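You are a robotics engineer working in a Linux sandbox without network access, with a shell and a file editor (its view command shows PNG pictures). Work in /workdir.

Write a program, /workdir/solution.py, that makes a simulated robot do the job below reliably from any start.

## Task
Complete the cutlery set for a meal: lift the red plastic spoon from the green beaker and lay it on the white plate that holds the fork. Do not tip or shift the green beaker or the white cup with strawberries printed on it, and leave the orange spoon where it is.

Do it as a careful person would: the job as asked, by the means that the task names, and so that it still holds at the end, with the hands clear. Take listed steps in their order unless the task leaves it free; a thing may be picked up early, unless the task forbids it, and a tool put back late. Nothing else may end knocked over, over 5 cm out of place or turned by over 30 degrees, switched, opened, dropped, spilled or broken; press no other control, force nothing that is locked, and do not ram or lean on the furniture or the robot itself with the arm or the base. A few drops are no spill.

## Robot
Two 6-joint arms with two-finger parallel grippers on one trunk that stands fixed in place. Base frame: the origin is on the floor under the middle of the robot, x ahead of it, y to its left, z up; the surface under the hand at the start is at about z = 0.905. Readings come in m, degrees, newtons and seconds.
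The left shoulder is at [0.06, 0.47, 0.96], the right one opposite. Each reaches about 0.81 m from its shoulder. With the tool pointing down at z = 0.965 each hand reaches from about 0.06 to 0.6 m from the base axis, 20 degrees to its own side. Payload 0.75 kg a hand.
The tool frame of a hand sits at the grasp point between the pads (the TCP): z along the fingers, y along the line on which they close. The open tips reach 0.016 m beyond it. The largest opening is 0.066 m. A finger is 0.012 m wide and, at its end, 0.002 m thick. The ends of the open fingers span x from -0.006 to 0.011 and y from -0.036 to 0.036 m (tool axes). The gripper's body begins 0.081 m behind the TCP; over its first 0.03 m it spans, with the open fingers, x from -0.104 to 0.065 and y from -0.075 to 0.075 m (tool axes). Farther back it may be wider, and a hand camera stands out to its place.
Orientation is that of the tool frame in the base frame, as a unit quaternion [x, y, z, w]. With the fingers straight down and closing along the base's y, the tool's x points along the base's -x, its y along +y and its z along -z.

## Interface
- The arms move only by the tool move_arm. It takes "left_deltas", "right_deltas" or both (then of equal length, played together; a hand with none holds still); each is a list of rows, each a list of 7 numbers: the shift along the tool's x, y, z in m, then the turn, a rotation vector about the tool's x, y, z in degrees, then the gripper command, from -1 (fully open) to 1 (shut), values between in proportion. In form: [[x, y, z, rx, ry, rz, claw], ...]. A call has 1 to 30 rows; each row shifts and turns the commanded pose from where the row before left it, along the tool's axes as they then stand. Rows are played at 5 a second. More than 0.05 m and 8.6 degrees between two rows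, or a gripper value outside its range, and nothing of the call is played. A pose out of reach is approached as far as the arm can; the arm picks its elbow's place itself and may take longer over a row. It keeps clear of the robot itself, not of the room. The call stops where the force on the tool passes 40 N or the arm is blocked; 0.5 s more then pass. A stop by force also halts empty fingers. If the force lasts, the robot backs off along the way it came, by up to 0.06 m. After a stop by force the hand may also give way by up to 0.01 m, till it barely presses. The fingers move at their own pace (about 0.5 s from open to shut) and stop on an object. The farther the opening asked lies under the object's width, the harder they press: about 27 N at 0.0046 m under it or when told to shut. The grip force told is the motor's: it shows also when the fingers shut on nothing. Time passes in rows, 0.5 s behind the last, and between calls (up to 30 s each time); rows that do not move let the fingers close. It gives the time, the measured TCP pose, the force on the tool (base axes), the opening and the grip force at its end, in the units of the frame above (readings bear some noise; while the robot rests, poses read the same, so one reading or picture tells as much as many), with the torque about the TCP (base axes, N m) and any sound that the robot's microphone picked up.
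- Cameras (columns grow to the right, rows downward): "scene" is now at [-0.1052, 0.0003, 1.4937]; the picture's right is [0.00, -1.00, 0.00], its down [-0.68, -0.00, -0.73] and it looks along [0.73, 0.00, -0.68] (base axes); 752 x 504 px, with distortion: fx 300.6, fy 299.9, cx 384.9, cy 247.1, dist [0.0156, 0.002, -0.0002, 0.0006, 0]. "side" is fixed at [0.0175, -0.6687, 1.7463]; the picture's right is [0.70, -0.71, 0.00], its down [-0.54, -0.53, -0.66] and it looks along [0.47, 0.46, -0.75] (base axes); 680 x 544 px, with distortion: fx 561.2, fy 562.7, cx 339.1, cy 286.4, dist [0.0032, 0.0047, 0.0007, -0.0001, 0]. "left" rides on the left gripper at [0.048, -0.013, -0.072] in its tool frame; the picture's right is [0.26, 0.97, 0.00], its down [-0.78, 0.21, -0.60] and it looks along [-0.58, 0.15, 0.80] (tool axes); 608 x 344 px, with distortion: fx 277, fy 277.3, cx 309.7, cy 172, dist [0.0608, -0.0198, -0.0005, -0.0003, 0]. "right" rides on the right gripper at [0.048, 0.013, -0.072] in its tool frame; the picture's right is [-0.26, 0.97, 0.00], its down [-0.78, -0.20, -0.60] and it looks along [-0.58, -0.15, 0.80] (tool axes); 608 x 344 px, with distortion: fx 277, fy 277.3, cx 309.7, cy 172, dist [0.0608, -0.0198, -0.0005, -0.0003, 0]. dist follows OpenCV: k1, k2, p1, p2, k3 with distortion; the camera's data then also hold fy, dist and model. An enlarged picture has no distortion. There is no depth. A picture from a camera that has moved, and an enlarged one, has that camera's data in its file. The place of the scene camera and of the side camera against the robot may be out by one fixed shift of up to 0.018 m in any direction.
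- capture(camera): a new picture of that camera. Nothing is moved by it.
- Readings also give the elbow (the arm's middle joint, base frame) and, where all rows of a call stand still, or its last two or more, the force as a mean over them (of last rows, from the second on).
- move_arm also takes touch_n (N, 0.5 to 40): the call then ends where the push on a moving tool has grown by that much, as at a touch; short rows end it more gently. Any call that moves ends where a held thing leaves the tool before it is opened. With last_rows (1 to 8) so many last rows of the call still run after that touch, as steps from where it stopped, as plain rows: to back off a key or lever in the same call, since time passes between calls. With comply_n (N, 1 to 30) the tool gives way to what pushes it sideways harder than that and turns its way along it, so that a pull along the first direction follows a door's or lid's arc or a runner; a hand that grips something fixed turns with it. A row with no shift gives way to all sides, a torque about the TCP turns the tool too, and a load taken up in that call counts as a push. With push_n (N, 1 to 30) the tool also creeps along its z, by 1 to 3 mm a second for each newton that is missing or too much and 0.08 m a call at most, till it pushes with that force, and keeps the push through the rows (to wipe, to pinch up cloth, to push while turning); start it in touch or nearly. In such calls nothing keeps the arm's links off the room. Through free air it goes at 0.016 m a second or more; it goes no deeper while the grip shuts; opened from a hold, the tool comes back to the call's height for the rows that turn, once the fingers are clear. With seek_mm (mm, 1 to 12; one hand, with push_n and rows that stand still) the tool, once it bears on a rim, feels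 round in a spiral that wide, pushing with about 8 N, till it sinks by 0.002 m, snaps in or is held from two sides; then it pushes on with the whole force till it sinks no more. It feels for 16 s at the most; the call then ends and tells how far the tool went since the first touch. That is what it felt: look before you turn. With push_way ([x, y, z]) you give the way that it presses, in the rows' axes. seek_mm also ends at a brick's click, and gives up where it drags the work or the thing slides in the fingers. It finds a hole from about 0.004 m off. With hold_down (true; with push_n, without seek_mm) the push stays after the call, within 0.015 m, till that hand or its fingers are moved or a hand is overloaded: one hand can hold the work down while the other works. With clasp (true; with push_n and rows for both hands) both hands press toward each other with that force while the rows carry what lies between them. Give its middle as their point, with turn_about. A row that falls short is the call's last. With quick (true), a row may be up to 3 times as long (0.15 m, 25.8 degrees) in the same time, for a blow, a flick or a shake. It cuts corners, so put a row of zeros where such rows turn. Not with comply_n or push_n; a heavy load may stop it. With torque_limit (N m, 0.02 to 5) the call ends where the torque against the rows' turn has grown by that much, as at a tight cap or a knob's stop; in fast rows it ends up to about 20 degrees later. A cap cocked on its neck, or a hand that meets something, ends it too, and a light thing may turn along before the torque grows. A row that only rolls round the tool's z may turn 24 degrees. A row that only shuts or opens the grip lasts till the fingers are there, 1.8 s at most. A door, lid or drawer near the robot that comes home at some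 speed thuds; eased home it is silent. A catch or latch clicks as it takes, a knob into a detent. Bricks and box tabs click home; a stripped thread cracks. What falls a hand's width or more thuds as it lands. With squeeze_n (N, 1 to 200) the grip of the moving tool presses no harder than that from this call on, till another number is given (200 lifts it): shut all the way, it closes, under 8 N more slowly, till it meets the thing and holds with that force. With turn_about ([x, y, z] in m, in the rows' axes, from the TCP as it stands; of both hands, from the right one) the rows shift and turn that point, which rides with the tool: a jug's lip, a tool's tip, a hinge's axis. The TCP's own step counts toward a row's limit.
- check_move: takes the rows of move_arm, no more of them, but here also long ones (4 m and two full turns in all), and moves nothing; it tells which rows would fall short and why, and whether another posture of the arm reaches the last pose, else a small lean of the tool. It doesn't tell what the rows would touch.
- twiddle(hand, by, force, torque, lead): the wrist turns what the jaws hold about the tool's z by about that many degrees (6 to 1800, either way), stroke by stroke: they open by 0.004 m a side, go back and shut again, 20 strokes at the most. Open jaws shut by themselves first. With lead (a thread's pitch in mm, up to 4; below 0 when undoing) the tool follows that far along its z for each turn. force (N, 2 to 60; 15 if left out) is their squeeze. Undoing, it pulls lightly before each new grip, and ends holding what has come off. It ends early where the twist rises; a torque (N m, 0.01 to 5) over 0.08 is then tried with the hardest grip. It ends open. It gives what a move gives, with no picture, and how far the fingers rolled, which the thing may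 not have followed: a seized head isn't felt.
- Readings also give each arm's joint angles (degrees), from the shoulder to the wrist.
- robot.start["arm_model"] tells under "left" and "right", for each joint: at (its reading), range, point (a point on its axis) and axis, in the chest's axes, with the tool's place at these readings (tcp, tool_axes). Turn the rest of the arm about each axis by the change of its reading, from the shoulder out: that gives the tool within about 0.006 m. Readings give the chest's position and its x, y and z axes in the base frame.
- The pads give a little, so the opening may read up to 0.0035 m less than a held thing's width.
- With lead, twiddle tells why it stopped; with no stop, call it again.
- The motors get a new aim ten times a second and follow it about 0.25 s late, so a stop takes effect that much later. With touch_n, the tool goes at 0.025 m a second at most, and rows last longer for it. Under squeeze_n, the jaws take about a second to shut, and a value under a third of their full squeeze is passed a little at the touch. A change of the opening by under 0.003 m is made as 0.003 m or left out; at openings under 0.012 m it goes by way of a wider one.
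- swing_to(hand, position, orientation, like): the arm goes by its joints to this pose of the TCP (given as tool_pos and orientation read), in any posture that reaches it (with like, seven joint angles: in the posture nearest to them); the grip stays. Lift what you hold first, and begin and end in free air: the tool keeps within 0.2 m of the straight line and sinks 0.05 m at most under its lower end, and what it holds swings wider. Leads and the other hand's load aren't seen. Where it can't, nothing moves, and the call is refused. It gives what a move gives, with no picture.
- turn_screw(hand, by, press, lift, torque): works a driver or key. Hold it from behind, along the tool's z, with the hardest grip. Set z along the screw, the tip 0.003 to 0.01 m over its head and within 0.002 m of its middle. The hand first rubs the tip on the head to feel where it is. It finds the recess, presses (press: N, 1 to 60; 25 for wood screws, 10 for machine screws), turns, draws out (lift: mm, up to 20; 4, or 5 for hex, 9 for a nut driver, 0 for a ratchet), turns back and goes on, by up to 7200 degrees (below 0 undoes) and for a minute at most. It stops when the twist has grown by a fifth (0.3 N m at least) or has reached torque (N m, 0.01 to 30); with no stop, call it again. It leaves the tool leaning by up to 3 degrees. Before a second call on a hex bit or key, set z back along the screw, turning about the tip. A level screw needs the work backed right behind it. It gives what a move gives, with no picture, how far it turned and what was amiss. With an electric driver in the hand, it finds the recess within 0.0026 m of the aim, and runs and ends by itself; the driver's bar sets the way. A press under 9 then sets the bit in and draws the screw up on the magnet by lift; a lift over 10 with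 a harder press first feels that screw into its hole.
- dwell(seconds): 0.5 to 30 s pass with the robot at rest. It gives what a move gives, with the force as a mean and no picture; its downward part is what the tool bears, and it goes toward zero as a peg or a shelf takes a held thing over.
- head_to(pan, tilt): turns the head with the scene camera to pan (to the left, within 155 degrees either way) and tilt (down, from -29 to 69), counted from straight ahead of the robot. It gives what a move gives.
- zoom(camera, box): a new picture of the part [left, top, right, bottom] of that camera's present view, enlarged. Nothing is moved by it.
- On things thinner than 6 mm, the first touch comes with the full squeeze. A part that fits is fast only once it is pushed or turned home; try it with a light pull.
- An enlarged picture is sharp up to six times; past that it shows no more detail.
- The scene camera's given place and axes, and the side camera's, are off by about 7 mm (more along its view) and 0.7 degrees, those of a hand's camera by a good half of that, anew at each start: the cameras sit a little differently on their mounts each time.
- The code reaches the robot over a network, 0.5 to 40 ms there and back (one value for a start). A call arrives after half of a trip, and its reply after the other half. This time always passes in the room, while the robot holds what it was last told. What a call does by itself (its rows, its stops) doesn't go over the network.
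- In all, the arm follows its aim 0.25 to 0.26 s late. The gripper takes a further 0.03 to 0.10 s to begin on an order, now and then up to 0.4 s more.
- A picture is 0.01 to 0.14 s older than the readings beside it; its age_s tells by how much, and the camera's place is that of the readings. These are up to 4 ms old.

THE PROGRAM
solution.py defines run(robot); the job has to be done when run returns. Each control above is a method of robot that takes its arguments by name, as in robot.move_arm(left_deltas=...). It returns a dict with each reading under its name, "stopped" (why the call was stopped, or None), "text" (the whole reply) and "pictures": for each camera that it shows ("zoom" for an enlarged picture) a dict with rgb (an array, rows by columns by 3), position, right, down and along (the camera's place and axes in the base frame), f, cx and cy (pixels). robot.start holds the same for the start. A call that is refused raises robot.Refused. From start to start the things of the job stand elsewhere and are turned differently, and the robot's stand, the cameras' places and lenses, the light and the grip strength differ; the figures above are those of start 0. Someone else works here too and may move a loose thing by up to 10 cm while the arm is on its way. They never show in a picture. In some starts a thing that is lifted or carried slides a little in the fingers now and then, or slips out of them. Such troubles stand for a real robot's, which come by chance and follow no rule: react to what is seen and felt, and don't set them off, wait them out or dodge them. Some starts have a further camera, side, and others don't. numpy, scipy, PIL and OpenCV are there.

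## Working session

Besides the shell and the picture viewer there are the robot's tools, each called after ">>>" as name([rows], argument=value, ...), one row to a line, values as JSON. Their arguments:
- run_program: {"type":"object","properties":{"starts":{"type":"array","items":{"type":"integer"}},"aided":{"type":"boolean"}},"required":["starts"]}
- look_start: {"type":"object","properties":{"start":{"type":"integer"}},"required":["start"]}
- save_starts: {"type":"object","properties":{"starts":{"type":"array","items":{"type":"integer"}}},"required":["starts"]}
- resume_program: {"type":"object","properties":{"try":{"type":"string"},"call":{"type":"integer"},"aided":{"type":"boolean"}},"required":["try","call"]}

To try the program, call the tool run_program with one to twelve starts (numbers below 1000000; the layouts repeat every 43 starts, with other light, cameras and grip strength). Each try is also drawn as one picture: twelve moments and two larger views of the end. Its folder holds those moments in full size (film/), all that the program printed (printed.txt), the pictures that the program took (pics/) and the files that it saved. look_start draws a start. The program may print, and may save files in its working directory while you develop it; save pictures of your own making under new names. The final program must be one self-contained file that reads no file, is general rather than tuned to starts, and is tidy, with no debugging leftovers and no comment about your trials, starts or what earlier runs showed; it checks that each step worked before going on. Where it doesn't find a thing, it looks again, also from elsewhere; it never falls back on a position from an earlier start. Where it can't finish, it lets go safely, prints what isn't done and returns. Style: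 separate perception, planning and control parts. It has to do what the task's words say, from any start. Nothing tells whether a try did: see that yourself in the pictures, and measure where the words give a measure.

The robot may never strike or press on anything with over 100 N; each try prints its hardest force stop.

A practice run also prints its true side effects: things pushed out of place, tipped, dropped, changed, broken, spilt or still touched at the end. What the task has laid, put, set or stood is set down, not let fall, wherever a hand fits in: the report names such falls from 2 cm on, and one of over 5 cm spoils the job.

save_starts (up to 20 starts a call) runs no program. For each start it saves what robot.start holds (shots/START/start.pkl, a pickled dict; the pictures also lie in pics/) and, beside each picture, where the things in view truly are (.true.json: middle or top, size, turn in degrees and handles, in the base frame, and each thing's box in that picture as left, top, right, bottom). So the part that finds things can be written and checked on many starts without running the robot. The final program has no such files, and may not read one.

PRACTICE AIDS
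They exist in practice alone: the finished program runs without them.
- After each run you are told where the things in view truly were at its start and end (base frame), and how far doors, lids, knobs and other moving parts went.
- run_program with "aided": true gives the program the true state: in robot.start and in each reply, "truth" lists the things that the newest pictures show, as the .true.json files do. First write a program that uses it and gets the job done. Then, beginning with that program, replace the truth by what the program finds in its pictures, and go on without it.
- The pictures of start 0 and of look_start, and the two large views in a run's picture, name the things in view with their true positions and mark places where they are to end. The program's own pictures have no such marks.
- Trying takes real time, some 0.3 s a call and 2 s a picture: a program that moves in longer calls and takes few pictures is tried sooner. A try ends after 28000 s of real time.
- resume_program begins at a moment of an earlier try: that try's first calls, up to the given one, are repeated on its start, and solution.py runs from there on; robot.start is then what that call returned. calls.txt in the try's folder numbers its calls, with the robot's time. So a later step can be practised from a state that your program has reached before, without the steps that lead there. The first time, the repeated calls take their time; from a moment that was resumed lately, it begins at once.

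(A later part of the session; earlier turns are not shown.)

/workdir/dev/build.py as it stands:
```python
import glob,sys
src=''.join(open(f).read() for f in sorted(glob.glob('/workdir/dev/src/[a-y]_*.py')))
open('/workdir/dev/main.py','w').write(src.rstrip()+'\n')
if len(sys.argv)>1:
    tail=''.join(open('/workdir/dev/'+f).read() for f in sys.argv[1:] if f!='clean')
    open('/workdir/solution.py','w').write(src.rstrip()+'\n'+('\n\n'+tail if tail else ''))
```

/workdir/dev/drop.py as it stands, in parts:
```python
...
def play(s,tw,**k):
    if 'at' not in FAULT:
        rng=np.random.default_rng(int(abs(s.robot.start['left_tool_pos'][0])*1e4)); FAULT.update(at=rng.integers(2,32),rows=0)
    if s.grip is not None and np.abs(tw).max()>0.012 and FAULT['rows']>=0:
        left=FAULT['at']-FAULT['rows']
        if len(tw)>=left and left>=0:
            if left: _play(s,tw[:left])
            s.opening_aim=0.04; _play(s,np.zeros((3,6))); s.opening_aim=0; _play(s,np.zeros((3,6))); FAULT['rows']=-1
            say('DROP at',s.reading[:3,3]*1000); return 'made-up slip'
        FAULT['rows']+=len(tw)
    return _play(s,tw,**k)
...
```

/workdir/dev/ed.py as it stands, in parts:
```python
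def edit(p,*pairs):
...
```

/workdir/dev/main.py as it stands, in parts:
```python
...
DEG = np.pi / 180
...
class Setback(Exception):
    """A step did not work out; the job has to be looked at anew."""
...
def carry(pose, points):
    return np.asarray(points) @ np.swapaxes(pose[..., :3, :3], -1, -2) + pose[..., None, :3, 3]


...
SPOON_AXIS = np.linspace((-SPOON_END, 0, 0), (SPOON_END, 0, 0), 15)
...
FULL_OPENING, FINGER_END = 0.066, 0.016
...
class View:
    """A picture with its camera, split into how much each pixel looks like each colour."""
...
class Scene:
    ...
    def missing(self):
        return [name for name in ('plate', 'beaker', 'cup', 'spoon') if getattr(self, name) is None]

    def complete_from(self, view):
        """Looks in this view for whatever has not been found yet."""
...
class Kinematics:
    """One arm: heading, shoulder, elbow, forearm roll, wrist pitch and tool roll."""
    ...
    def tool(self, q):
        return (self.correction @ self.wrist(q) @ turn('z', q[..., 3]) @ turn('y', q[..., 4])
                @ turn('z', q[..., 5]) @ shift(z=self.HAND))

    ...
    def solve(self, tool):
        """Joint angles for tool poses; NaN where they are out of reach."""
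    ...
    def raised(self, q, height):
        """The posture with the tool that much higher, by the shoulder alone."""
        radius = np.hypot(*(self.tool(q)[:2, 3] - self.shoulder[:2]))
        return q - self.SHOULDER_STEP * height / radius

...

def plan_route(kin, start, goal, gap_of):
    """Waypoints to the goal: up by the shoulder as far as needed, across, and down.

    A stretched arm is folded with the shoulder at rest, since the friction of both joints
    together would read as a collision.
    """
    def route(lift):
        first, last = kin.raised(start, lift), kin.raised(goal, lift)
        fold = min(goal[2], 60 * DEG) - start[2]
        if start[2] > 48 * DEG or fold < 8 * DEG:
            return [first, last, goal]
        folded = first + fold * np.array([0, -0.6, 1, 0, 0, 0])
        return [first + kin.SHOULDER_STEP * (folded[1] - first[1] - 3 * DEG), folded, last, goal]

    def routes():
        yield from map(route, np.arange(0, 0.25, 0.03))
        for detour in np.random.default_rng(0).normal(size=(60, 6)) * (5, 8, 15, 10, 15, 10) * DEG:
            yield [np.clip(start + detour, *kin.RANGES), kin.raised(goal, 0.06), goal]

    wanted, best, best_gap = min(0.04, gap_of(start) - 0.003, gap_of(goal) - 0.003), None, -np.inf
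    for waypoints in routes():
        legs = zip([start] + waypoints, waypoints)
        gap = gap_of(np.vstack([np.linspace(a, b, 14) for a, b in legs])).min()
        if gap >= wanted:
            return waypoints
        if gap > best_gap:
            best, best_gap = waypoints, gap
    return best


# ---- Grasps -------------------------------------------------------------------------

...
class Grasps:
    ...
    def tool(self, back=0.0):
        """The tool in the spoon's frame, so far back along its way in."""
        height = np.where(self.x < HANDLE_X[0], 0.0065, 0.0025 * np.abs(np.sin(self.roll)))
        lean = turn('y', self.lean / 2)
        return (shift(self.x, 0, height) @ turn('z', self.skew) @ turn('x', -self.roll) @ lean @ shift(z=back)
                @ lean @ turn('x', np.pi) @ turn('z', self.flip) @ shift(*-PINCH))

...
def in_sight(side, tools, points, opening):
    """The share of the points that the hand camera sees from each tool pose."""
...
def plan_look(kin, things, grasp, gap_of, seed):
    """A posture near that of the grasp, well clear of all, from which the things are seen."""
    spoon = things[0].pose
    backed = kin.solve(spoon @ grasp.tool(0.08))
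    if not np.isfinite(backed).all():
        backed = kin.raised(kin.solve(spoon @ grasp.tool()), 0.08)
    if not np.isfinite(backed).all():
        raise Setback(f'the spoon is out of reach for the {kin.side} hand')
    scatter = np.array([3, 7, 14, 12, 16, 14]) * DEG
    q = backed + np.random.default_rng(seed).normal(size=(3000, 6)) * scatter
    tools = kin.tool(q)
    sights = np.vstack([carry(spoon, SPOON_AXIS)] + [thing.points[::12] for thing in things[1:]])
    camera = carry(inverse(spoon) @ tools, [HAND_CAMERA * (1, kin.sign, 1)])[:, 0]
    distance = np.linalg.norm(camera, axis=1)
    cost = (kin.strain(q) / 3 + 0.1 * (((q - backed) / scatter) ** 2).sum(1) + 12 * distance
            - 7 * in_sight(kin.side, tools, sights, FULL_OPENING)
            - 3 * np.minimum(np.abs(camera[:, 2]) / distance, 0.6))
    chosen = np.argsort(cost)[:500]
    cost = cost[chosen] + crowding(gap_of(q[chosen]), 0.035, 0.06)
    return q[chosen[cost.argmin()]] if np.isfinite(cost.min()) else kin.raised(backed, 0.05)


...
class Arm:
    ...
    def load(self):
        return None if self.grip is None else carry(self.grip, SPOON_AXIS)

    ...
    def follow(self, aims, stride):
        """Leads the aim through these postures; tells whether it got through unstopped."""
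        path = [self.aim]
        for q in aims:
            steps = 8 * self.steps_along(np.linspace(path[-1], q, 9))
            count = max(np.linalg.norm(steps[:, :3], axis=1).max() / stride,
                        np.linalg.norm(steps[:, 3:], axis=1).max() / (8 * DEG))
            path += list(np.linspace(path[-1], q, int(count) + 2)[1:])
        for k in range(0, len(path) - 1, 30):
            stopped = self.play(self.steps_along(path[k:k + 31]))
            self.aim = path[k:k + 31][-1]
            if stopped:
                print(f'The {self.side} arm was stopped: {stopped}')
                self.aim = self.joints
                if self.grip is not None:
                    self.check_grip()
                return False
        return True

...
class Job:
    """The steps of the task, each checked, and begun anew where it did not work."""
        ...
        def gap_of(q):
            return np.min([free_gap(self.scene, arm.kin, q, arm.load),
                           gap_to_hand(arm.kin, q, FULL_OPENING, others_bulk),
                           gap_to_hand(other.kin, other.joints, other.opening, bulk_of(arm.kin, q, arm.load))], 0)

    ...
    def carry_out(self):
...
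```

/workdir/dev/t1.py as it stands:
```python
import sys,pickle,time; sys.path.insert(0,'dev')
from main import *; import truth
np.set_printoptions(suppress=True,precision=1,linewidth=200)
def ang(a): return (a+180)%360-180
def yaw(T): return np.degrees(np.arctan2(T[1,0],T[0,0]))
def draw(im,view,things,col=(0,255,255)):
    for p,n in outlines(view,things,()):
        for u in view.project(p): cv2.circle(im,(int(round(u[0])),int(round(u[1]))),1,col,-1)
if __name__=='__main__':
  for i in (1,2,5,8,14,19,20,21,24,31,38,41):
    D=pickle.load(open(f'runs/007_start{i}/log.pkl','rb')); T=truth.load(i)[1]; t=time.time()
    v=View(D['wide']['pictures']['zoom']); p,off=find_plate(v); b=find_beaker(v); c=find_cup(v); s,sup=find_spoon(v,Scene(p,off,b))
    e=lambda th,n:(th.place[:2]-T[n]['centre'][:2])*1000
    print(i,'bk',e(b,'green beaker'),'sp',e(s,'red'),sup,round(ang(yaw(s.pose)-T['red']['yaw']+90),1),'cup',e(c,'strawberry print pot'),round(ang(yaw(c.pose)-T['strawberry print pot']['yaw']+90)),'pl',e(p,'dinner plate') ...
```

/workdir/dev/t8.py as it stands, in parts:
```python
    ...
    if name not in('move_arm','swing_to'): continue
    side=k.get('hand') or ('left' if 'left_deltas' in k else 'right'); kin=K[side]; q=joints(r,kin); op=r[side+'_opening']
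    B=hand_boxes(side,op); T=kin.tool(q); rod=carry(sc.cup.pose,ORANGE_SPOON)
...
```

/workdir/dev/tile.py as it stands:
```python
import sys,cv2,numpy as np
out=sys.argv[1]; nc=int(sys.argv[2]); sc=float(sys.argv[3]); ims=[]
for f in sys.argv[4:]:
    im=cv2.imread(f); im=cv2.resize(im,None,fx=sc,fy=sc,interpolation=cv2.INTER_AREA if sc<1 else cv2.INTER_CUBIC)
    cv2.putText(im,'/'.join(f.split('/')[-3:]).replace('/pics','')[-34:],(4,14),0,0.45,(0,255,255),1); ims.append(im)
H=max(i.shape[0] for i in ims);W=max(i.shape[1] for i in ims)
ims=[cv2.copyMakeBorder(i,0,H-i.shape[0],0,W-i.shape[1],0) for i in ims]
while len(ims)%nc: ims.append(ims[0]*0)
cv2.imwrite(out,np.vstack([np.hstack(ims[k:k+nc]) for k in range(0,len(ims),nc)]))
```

```bash
cd /workdir && cat > dev/t11.py <<'EOF'
import sys,pickle; sys.path.insert(0,'dev')
from t1 import *
start,LOG=pickle.load(open(sys.argv[1]+'/log.pkl','rb'))
for j,(n,k,r) in enumerate(LOG):
    if n!='zoom': continue
    P=r['pictures']['zoom']; v=View(P); im=np.ascontiguousarray(P['rgb'][...,::-1]); sc=Scene(); sc.complete_from(v)
    print(j,k,P['rgb'].shape,'missing',sc.missing())
    draw(im,v,[t for t in (sc.spoon,sc.beaker,sc.cup,sc.plate) if t]); cv2.imwrite(f'/tmp/z{j}.png',im)
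    cv2.imwrite(f'/tmp/l{j}.png',(np.dstack([v.likeness['white'],v.likeness['green'],v.likeness['red']])*255).astype(np.uint8))
EOF
python3 dev/t11.py runs/018_start271 && python3 dev/tile.py dev/m1.png 2 0.8 /tmp/z4.png /tmp/l4.png /tmp/z8.png /tmp/l8.png
```

```text
4 {'camera': 'scene', 'box': [205, 171, 582, 286]} (503, 752, 3) missing ['plate', 'spoon']
6 {'camera': 'scene', 'box': [148, 163, 672, 327]} (503, 752, 3) missing ['plate', 'spoon']
8 {'camera': 'side', 'box': [118, 148, 680, 544]} (545, 680, 3) missing ['plate', 'spoon']
```

View /workdir/dev/m1.png

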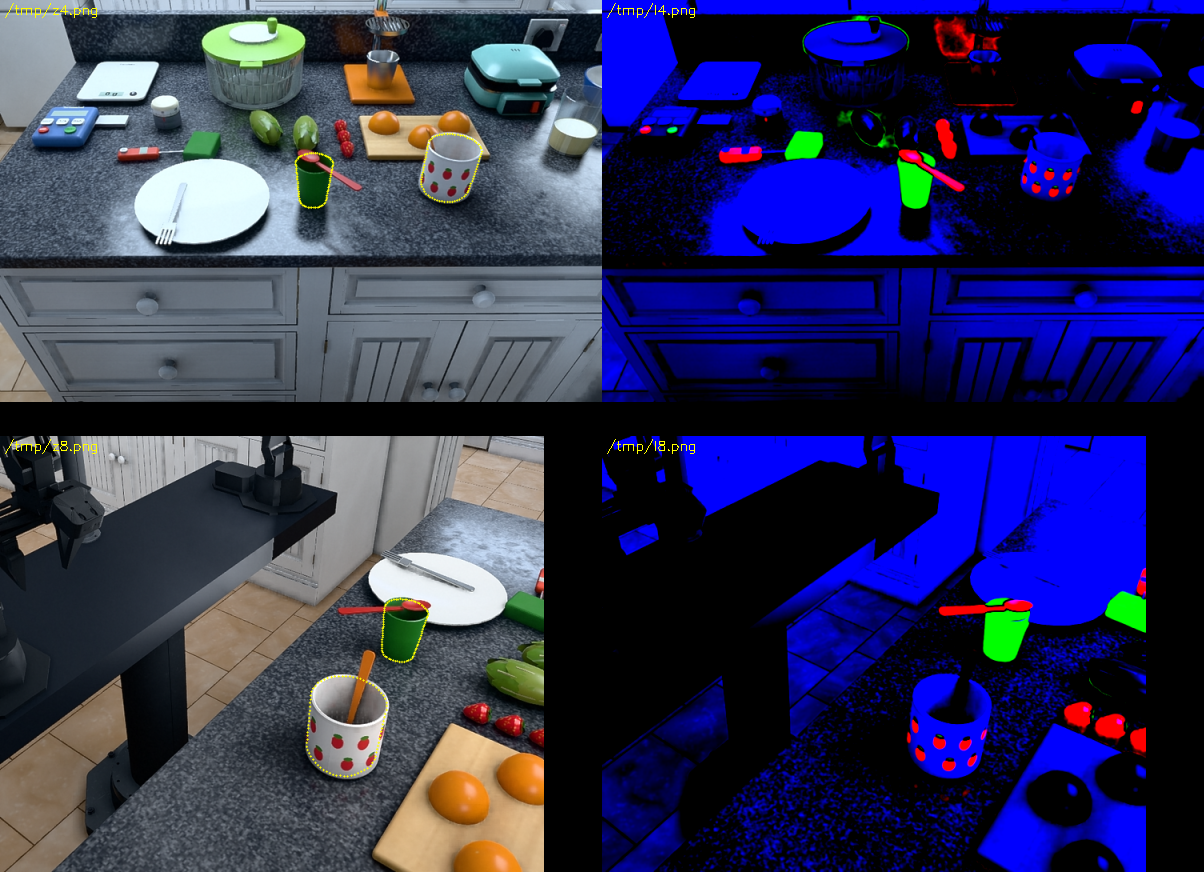

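>>> save_starts(starts=[1000,1001,1002,1003,1004,1005,1006,1007,1008,1009,1010,1011,1012,1013,1014,1015,1016,1017,1018,1019])

```text
shots/1000: start.pkl, pics/000_scene.true.json, pics/000_right.true.json, pics/000_left.true.json, pics/000_side.true.json
shots/1001: start.pkl, pics/000_scene.true.json, pics/000_right.true.json, pics/000_left.true.json, pics/000_side.true.json
shots/1002: start.pkl, pics/000_scene.true.json, pics/000_right.true.json, pics/000_left.true.json, pics/000_side.true.json
shots/1003: start.pkl, pics/000_scene.true.json, pics/000_right.true.json, pics/000_left.true.json, pics/000_side.true.json
shots/1004: start.pkl, pics/000_scene.true.json, pics/000_right.true.json, pics/000_left.true.json, pics/000_side.true.json
shots/1005: start.pkl, pics/000_scene.true.json, pics/000_right.true.json, pics/000_left.true.json, pics/000_side.true.json
shots/1006: start.pkl, pics/000_scene.true.json, pics/000_right.true.json, pics/000_left.true.json, pics/000_side.true.json
shots/1007: start.pkl, pics/000_scene.true.json, pics/000_right.true.json, pics/000_left.true.json, pics/000_side.true.json
shots/1008: start.pkl, pics/000_scene.true.json, pics/000_right.true.json, pics/000_left.true.json, pics/000_side.true.json
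shots/1009: start.pkl, pics/000_scene.true.json, pics/000_right.true.json, pics/000_left.true.json, pics/000_side.true.json
shots/1010: start.pkl, pics/000_scene.true.json, pics/000_right.true.json, pics/000_left.true.json, pics/000_side.true.json
shots/1011: start.pkl, pics/000_scene.true.json, pics/000_right.true.json, pics/000_left.true.json, pics/000_side.true.json
shots/1012: start.pkl, pics/000_scene.true.json, pics/000_right.true.json, pics/000_left.true.json, pics/000_side.true.json
shots/1013: start.pkl, pics/000_scene.true.json, pics/000_right.true.json, pics/000_left.true.json, pics/000_side.true.json
shots/1014: start.pkl, pics/000_scene.true.json, pics/000_right.true.json, pics/000_left.true.json, pics/000_side.true.json
shots/1015: start.pkl, pics/000_scene.true.json, pics/000_right.true.json, pics/000_left.true.json, pics/000_side.true.json
shots/1016: start.pkl, pics/000_scene.true.json, pics/000_right.true.json, pics/000_left.true.json, pics/000_side.true.json
shots/1017: start.pkl, pics/000_scene.true.json, pics/000_right.true.json, pics/000_left.true.json, pics/000_side.true.json
shots/1018: start.pkl, pics/000_scene.true.json, pics/000_right.true.json, pics/000_left.true.json, pics/000_side.true.json
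shots/1019: start.pkl, pics/000_scene.true.json, pics/000_right.true.json, pics/000_left.true.json, pics/000_side.true.json
```

```bash
cd /workdir && cat dev/truth.py; sed -n 1,12p dev/t2.py; grep -n "" runs/018_start270/notes.txt | sed -n 18,26p | cut -c1-160; python3 dev/tile.py dev/m1.png 2 0.8 runs/018_start270/fit09.jpg runs/018_start270/fit12.jpg
```

```text
import pickle,json,glob,os,sys,numpy as np
def load(i):
    s=pickle.load(open(f'/workdir/shots/{i}/start.pkl','rb'))
    T={}
    for f in glob.glob(f'/workdir/shots/{i}/pics/*.true.json'):
        for t in json.load(open(f))['things']:
            n=t['name']
            if n=='baby spoon': n='red' if t['tilt']<30 else 'orange'
            T[n]=t
    return s,T
def ids(): return sorted(int(os.path.basename(p)) for p in glob.glob('/workdir/shots/*'))
if __name__=='__main__':
  for i in ids():
    s,T=load(i)
    sp=np.array(T['red']['centre'][:2]);bk=np.array(T['green beaker']['centre'][:2]);pl=np.array(T['dinner plate']['centre'][:2]);pot=np.array(T['strawberry print pot']['centre'][:2])
    d=sp-bk; h=np.degrees(np.arctan2(d[1],d[0])); u=d/np.linalg.norm(d)
    g=bk+u*0.07
    L=np.array([.06,.47]);R=np.array([.06,-.47])
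    print(f"{i:2d} side={'side' in s['pictures']:d} bk{bk} hdl{h:6.0f} off{np.linalg.norm(d):.3f} pl{pl} pot{pot} dpot{np.linalg.norm(pot-bk):.2f} | grasp L{np.linalg.norm(g-L):.2f} R{np.linalg.norm(g-R):.2f} | plate L{np.linalg.norm(pl-L):.2f} R{np.linalg.norm(pl-R):.2f}")
import sys; sys.path.insert(0,'dev')
from t1 import *
def truthings(T):
    f=lambda n,z=None,a=-90:shift(*T[n]['centre'][:2],z or T[n]['centre'][2])@turn('z',(T[n]['yaw']+a)*DEG)
    return [SPOON.at(f('red')),BEAKER.at(f('green beaker',.905)),CUP.at(f('strawberry print pot',.905)),PLATE.at(f('dinner plate',.905))]
if __name__=='__main__':
  ims=[]
  for i in (0,7):
    L=pickle.load(open(f'runs/005_start{i}/log.pkl','rb')); T=truth.load(i)[1]; th=truthings(T)
    Z=[x[3]['pictures']['zoom'] for x in L if x[0]=='szoom']
    for z,sel in zip(Z,(th[:2],th[3:],th[2:3])):
        v=View(z); f=fit_outlines(v,sel,shift(*v.origin),spread(.012,.5,.5,.012),60); print(f.quality,twist_of(inverse(shift(*v.origin))@f.correction@shift(*v.origin))*1000)
18:[20 33s]   fit08 r40 q [100.] [14] d [3.9 0.2 3.2] [-0.1  1.8 -0.2]
19:[20 33s] check_grip r opening 12.4 pinch[54.2 -0.2 -6.8] roll-1 lean41 skew0
20:[23 40s]   fit09 r99 q [0.] [0] d [ 0.  0. -0.] [ 0.  0. -0.]
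21:[26 51s] settle r q[ 55.  39.  56. -43.  42.  -6.] miss[-0.1  0.9 -2. ] lag[-0.1 -2.7 -1.   0.  -0.2  0.3]
22:[27 51s]   fit10 r40 q [100.] [12] d [-0.2  0.  -0.1] [ 0.1 -0.2  0. ]
23:[27 51s]   fit11 r40 q [100.] [13] d [-0.4  0.  -0.2] [ 0.1 -0.5  0. ]
24:[27 51s] check_grip r opening 12.2 pinch[53.8  0.1 -6.6] roll-1 lean41 skew-0
25:[29 56s]   fit12 r99 q [100.] [126] d [ 3.8 11.4 13.4] [ 0.1 -3.  -0.6]
26:[29 56s] TAKE left x-4 roll0 lean-27 flip0 skew0 cam [ 4.8 -0.   2. ]
```

View /workdir/dev/m1.png

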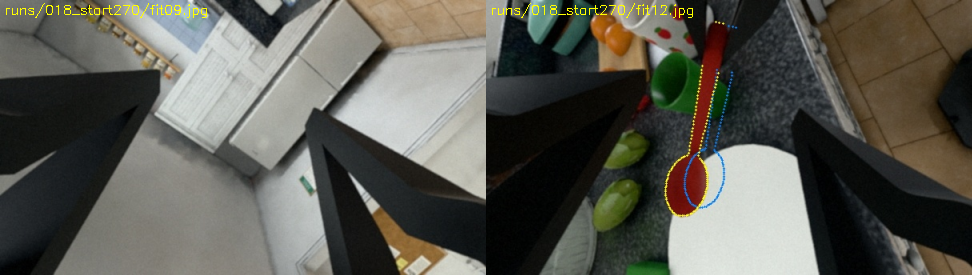

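```bash
cd /workdir && cat > dev/replay.py <<'EOF'
import sys,pickle; sys.path.insert(0,'/workdir/dev')
import main; from main import *
np.set_printoptions(suppress=True,precision=1,linewidth=200)
class Done(BaseException): pass
class Fake:
    class Refused(Exception): pass
    def __init__(s,run,upto=10**6): s.start,s.log=pickle.load(open(run+'/log.pkl','rb')); s.n=0; s.upto=upto
    def __getattr__(s,name):
        def f(**k):
            if s.n>=min(s.upto,len(s.log)) or s.log[s.n][0]!=name: raise Done(f'{s.n} {name}')
            s.n+=1; return s.log[s.n-1][2]
        return f
def replay(run,upto=10**6):
    job=Job(Fake(run,upto))
    try: job.carry_out()
    except Done as e: print('stopped at',e)
    return job
EOF
cat > /tmp/r1.py <<'EOF'
import sys; sys.path.insert(0,'dev')
from replay import *
old=main.plan_look
def pl(kin,things,grasp,gap_of,seed):
    q=old(kin,things,grasp,gap_of,seed); sp=things[0].pose
    print(kin.side,'x',grasp.x,np.array([grasp.roll,grasp.lean,grasp.flip])/DEG,'q',q/DEG,'grasp q',kin.solve(sp@grasp.tool())/DEG,'backed',kin.solve(sp@grasp.tool(.08))/DEG,'gap',gap_of(q)*1000,gap_of(kin.solve(sp@grasp.tool(.08)))*1000,'sight',in_sight(kin.side,kin.tool(q),carry(sp,SPOON_AXIS),FULL_OPENING))
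    return q
main.plan_look=pl
replay('runs/018_start270',30)
EOF
python3 /tmp/r1.py
```

```text
right x 0.05 [-12.  42.   0.] q [ 47.1  28.4  51.4 -13.4  71.7  12.5] grasp q [ 44.8  34.8  60.4 -21.4  45.6  14.2] backed [ 47.1  28.2  57.6 -20.4  55.2  12.7] gap 62.31320789014307 36.47728584182318 sight 1.0
left x -0.004 [  0. -27.   0.] q [ -25.2   12.4  111.6 -137.2   50.    25.4] grasp q [ -29.7   22.    97.  -130.    32.6   32.1] backed [ -27.2    8.3  115.  -131.4   37.    35.3] gap 51.248833795642454 42.48904359138799 sight 0.9528652120054516
Setback: the left hand does not see the spoon where it should be
left x -0.004 [  0. -27.   0.] q [-24.1  14.2  84.2 -58.4  52.5 -44.4] grasp q [-29.5  26.4  74.2 -43.1  41.5 -58.8] backed [-27.   13.6  83.3 -42.   45.8 -59.7] gap 51.60639074015365 43.00940114849744 sight 0.9767054976745239
stopped at 30 move_arm
```

```bash
cd /workdir && cat > /tmp/r2.py <<'EOF'
import sys; sys.path.insert(0,'dev')
from replay import *
_,L=pickle.load(open('runs/018_start270/log.pkl','rb')); k=Kinematics('left')
for n in range(19,29):
    name,kw,r=L[n]
    if name=='move_arm' and 'left_deltas' in kw:
        print(n+1,len(kw['left_deltas']),r['time_s'],r['left_joint angles'],r['left_tool_pos'],r['stopped']); print('   ',[l for l in r['text'].split('\n') if not l.startswith(('left_','right_','time','chest','head'))][:4])
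old=main.plan_route
def pr(kin,a,b,g):
    w=old(kin,a,b,g); print(kin.side,a/DEG,'->',[x/DEG for x in w]); return w
main.plan_route=pr
replay('runs/018_start270',30)
EOF
python3 /tmp/r2.py | cut -c1-330
```

```text
21 30 38.3 [0.2, -82.3, 0.0, 99.7, -0.1, 106.6, 0.1] [0.0262, 0.4703, 1.2339] None
    ["left hand out of reach, approached as far as the arm can: row 11 (row 11: the arm would meet the robot's body; short by 0.013 m and 3.0 degrees)", "left joints allow a turn about the tool's z of: [170.0, -170.0]"]
22 19 39.9 [31.0, -82.2, 0.0, 102.0, -20.2, 88.8, 33.4] [0.0877, 0.5341, 1.2825] None
    ["left hand out of reach, approached as far as the arm can: row 5 (row 5: the arm would meet the robot's body; short by 0.007 m and 2.0 degrees)", "left joints allow a turn about the tool's z of: [200.0, -140.0]"]
24 27 44.6 [61.8, -42.6, 0.0, 14.1, -23.5, 126.5, 13.5] [0.0615, 0.6028, 1.4507] None
    ['left hand out of reach, approached as far as the arm can: row 19 (row 19: joint 5 at its end (1 is at the shoulder); short by 0.026 m and 3.0 degrees)', "left joints allow a turn about the tool's z of: [190.0, -160.0]"]
28 17 56.1 [23.9, 14.2, 0.0, 84.5, 57.8, 52.9, 44.2] [0.494, 0.1305, 1.0879] None
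    ["left joints allow a turn about the tool's z of: [220.0, -130.0]"]
right [  0.3 -24.8  99.5   0.  106.1   0.3] -> [array([  0.3, -24.8,  99.5,   0. , 106.1,   0.3]), array([ 47.1,  28.4,  51.4, -13.4,  71.7,  12.5]), array([ 47.1,  28.4,  51.4, -13.4,  71.7,  12.5])]
right [ 45.1  23.7  68.2 -23.5  43.2  17. ] -> [array([ 45.1,  23.7,  68.2, -23.5,  43.2,  17. ]), array([ 58.5,  40. ,  56.6, -74.3,  43.8,  -8.4]), array([ 58.5,  40. ,  56.6, -74.3,  43.8,  -8.4])]
left [ -0.3 -24.7  99.6  -0.  106.   -0. ] -> [array([ -0.3, -88.6,  99.6,  -0. , 106. ,  -0. ]), array([ -25.2,  -12.6,  111.6, -137.2,   50. ,   25.4]), array([ -25.2,   12.4,  111.6, -137.2,   50. ,   25.4])]
Setback: the left hand does not see the spoon where it should be
left [-31.  -82.2 102.   20.2  88.8 -33.4] -> [array([-31. , -82.2, 102. ,  20.2,  88.8, -33.4]), array([  0. , -26. ,  99.8,   0. , 106.2,   0. ]), array([  0. , -26. ,  99.8,   0. , 106.2,   0. ])]
right [ 58.5  39.8  57.  -73.6  43.9  -8.2] -> [array([ 58.5,  39.8,  57. , -73.6,  43.9,  -8.2]), array([ 54.9,  38.4,  56. , -42.6,  41.7,  -5.6]), array([ 54.9,  38.4,  56. , -42.6,  41.7,  -5.6])]
left [ -0.2 -26.1  99.5   0.2 106.5  -0.1] -> [array([ -0.2, -26.1,  99.5,   0.2, 106.5,  -0.1]), array([-24.1,  14.2,  84.2, -58.4,  52.5, -44.4]), array([-24.1,  14.2,  84.2, -58.4,  52.5, -44.4])]
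stopped at 30 move_arm
```

```bash
cd /workdir && cp dev/main.py dev/main_018.py && cat > /tmp/e4.py <<'EOF'
import sys; sys.path.insert(0,'dev'); from ed import edit
edit('c_plan.py',
(('''def plan_route(''','''# ---- Grasps'''),'''ROUTE_RANGES = np.array([[-100, -42, 22, -160, 8, -170], [100, 67, 150, 160, 112, 170]]) * DEG


def plan_route(kin, start, goal, gap_of):
    """Waypoints to the goal: up by the shoulder as far as needed, across, and down.

    Failing that, the wrist turns before or after the arm, or the way has a detour at one end.
    """
    def over(lift):
        first, last = kin.raised(start, lift), kin.raised(goal, lift)
        fold = min(goal[2], 60 * DEG) - start[2]
        if start[2] > 48 * DEG or fold < 8 * DEG:
            return [first, last]
        # The shoulder rests while a stretched arm folds: the friction of both reads as a collision.
        folded = first + fold * np.array([0, -0.6, 1, 0, 0, 0])
        return [first + kin.SHOULDER_STEP * (folded[1] - first[1] - 3 * DEG), folded, last]

    def routes():
        yield from map(over, np.arange(0, 0.16, 0.03))
        for lift in (0, 0.05, 0.1):
            first, last = kin.raised(start, lift), kin.raised(goal, lift)
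            yield [first, np.r_[first[:3], last[3:]], last]
            yield [first, np.r_[last[:3], first[3:]], last]
        yield from map(over, (0.2, 0.25))
        for detour in np.random.default_rng(0).normal(size=(60, 6)) * (8, 10, 18, 10, 15, 10) * DEG:
            yield [start + detour, kin.raised(goal, 0.06)]
            yield [kin.raised(start, 0.06), goal + detour]

    if not np.isfinite(goal).all():
        raise Setback(f'the {kin.side} hand cannot reach there')
    low, high = np.min([ROUTE_RANGES[0], start, goal], 0), np.max([ROUTE_RANGES[1], start, goal], 0)
    wanted, best, best_gap = min(0.04, gap_of(start) - 0.003, gap_of(goal) - 0.003), None, -np.inf
    for waypoints in routes():
        waypoints = [*np.clip(waypoints, low, high), goal]
        legs = zip([start] + waypoints, waypoints)
        gap = gap_of(np.vstack([np.linspace(a, b, int(np.abs(b - a).max() / (4 * DEG)) + 5)
                                for a, b in legs])).min()
        if gap >= wanted:
            return waypoints
        if gap > best_gap:
            best, best_gap = waypoints, gap
    if best_gap < min(0.005, wanted - 0.01):
        raise Setback(f'there is no clear way for the {kin.side} arm')
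    return best


'''),
('''    if not np.isfinite(backed).all():
        raise Setback(f'the spoon is out of reach for the {kin.side} hand')
''',''))
edit('d_ctl.py',
('''            self.aim = path[k:k + 31][-1]
            if stopped:
                print(f'The {self.side} arm was stopped: {stopped}')
''','''            self.aim = path[k:k + 31][-1]
            if stopped or np.abs(self.aim - self.joints)[:3].max() > 8 * DEG:
                print(f'The {self.side} arm fell short: {stopped or "it does not follow"}')
'''))
EOF
python3 /tmp/e4.py && python3 dev/build.py dbg.py && cat > dev/t12.py <<'EOF'
import sys,glob,time; sys.path.insert(0,'dev')
from replay import *; import main_018, io, contextlib
new=main.plan_route; R=[]
def score(a,w,g): return g(np.vstack([np.linspace(x,y,30) for x,y in zip([a]+w,w)])).min()*1000, sum(np.abs(y-x).max() for x,y in zip([a]+w,w))/np.abs(w[-1]-a).max()
def pr(kin,a,b,g):
    w=main_018.plan_route(kin,a,b,g); t=time.time(); n=new(kin,a,b,g); t=time.time()-t
    want=min(40,g(a)*1000-3,g(b)*1000-3); o,nn=score(a,w,g),score(a,n,g); R.append(nn[0])
    if min(o[0],nn[0])<want-2 or max(o[1],nn[1])>2.3 or t>1: print(run[5:],kin.side[0],f'want{want:.0f} old {o[0]:.0f} x{o[1]:.1f} new {nn[0]:.0f} x{nn[1]:.1f} {t:.1f}s',np.round(a/DEG),np.round(b/DEG),file=sys.stderr)
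    return w
main.plan_route=pr
for run in sys.argv[1:]:
    with contextlib.redirect_stdout(io.StringIO()):
        try: replay(run)
        except Exception as e: print(run,repr(e),file=sys.stderr)
print(len(R),np.sort(R)[:8])
EOF
ls -d runs/017* runs/018* | grep -v 271 | xargs -P 2 -n 11 python3 dev/t12.py 2>&1 | cut -c1-170
python3 - <<'EOF'
import pickle,glob,numpy as np,re
from collections import Counter
C=Counter()
for d in sorted(glob.glob('/workdir/runs/01[3478]*')):
    for j,(n,k,r) in enumerate(pickle.load(open(d+'/log.pkl','rb'))[1]):
        for l in r.get('text','').split('\n'):
            if 'out of reach' in l: print(d[14:],j+1,l[l.find('row'):][:120])
EOF
```

```text
018_start262 l want40 old 25 x1.1 new 48 x1.3 0.3s [ -0. -25. 100.   0. 106.  -0.] [ -26.   18.  106. -123.   58.   11.]
018_start267 r want40 old 37 x1.1 new 48 x1.3 0.1s [ 54.  22.  78. -76.  45.  -2.] [  0. -26. 100.   0. 106.   0.]
018_start270 l want40 old 33 x1.6 new 51 x1.3 0.3s [ -0. -25. 100.  -0. 106.  -0.] [ -25.   12.  112. -137.   50.   25.]
018_start270 l want40 old 33 x1.1 new 48 x1.7 0.4s [ -0. -82. 100.   0. 107.  -0.] [ -25.   12.  112. -137.   50.   25.]
018_start270 l want40 old 29 x1.1 new 51 x1.1 1.3s [-31. -82. 102.  20.  89. -33.] [ -25.   12.  112. -137.   50.   25.]
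017_start49 r want34 old 37 x1.5 new 36 x1.3 3.3s [ 67.  40.  67. -95.  75.  27.] [  0. -26. 100.   0. 106.   0.]
018_start273 l want40 old 33 x1.0 new 49 x1.4 0.3s [ -0. -25. 100.  -0. 106.   0.] [ -35.   23.   92. -120.   49.   22.]
018_start275 r want40 old 37 x1.2 new 44 x1.3 0.1s [ 59.  18.  81. -74.  53.  -1.] [  0. -26. 100.   0. 106.   0.]
51 [13.9 34.1 35.5 37.6 41.5 41.9 42.2 43.8]
59 [13.7 29.8 32.6 33.8 36.5 36.7 37.3 40. ]
018_start270 21 row 11 (row 11: the arm would meet the robot's body; short by 0.013 m and 3.0 degrees)
018_start270 22 row 5 (row 5: the arm would meet the robot's body; short by 0.007 m and 2.0 degrees)
018_start270 24 row 19 (row 19: joint 5 at its end (1 is at the shoulder); short by 0.026 m and 3.0 degrees)
```

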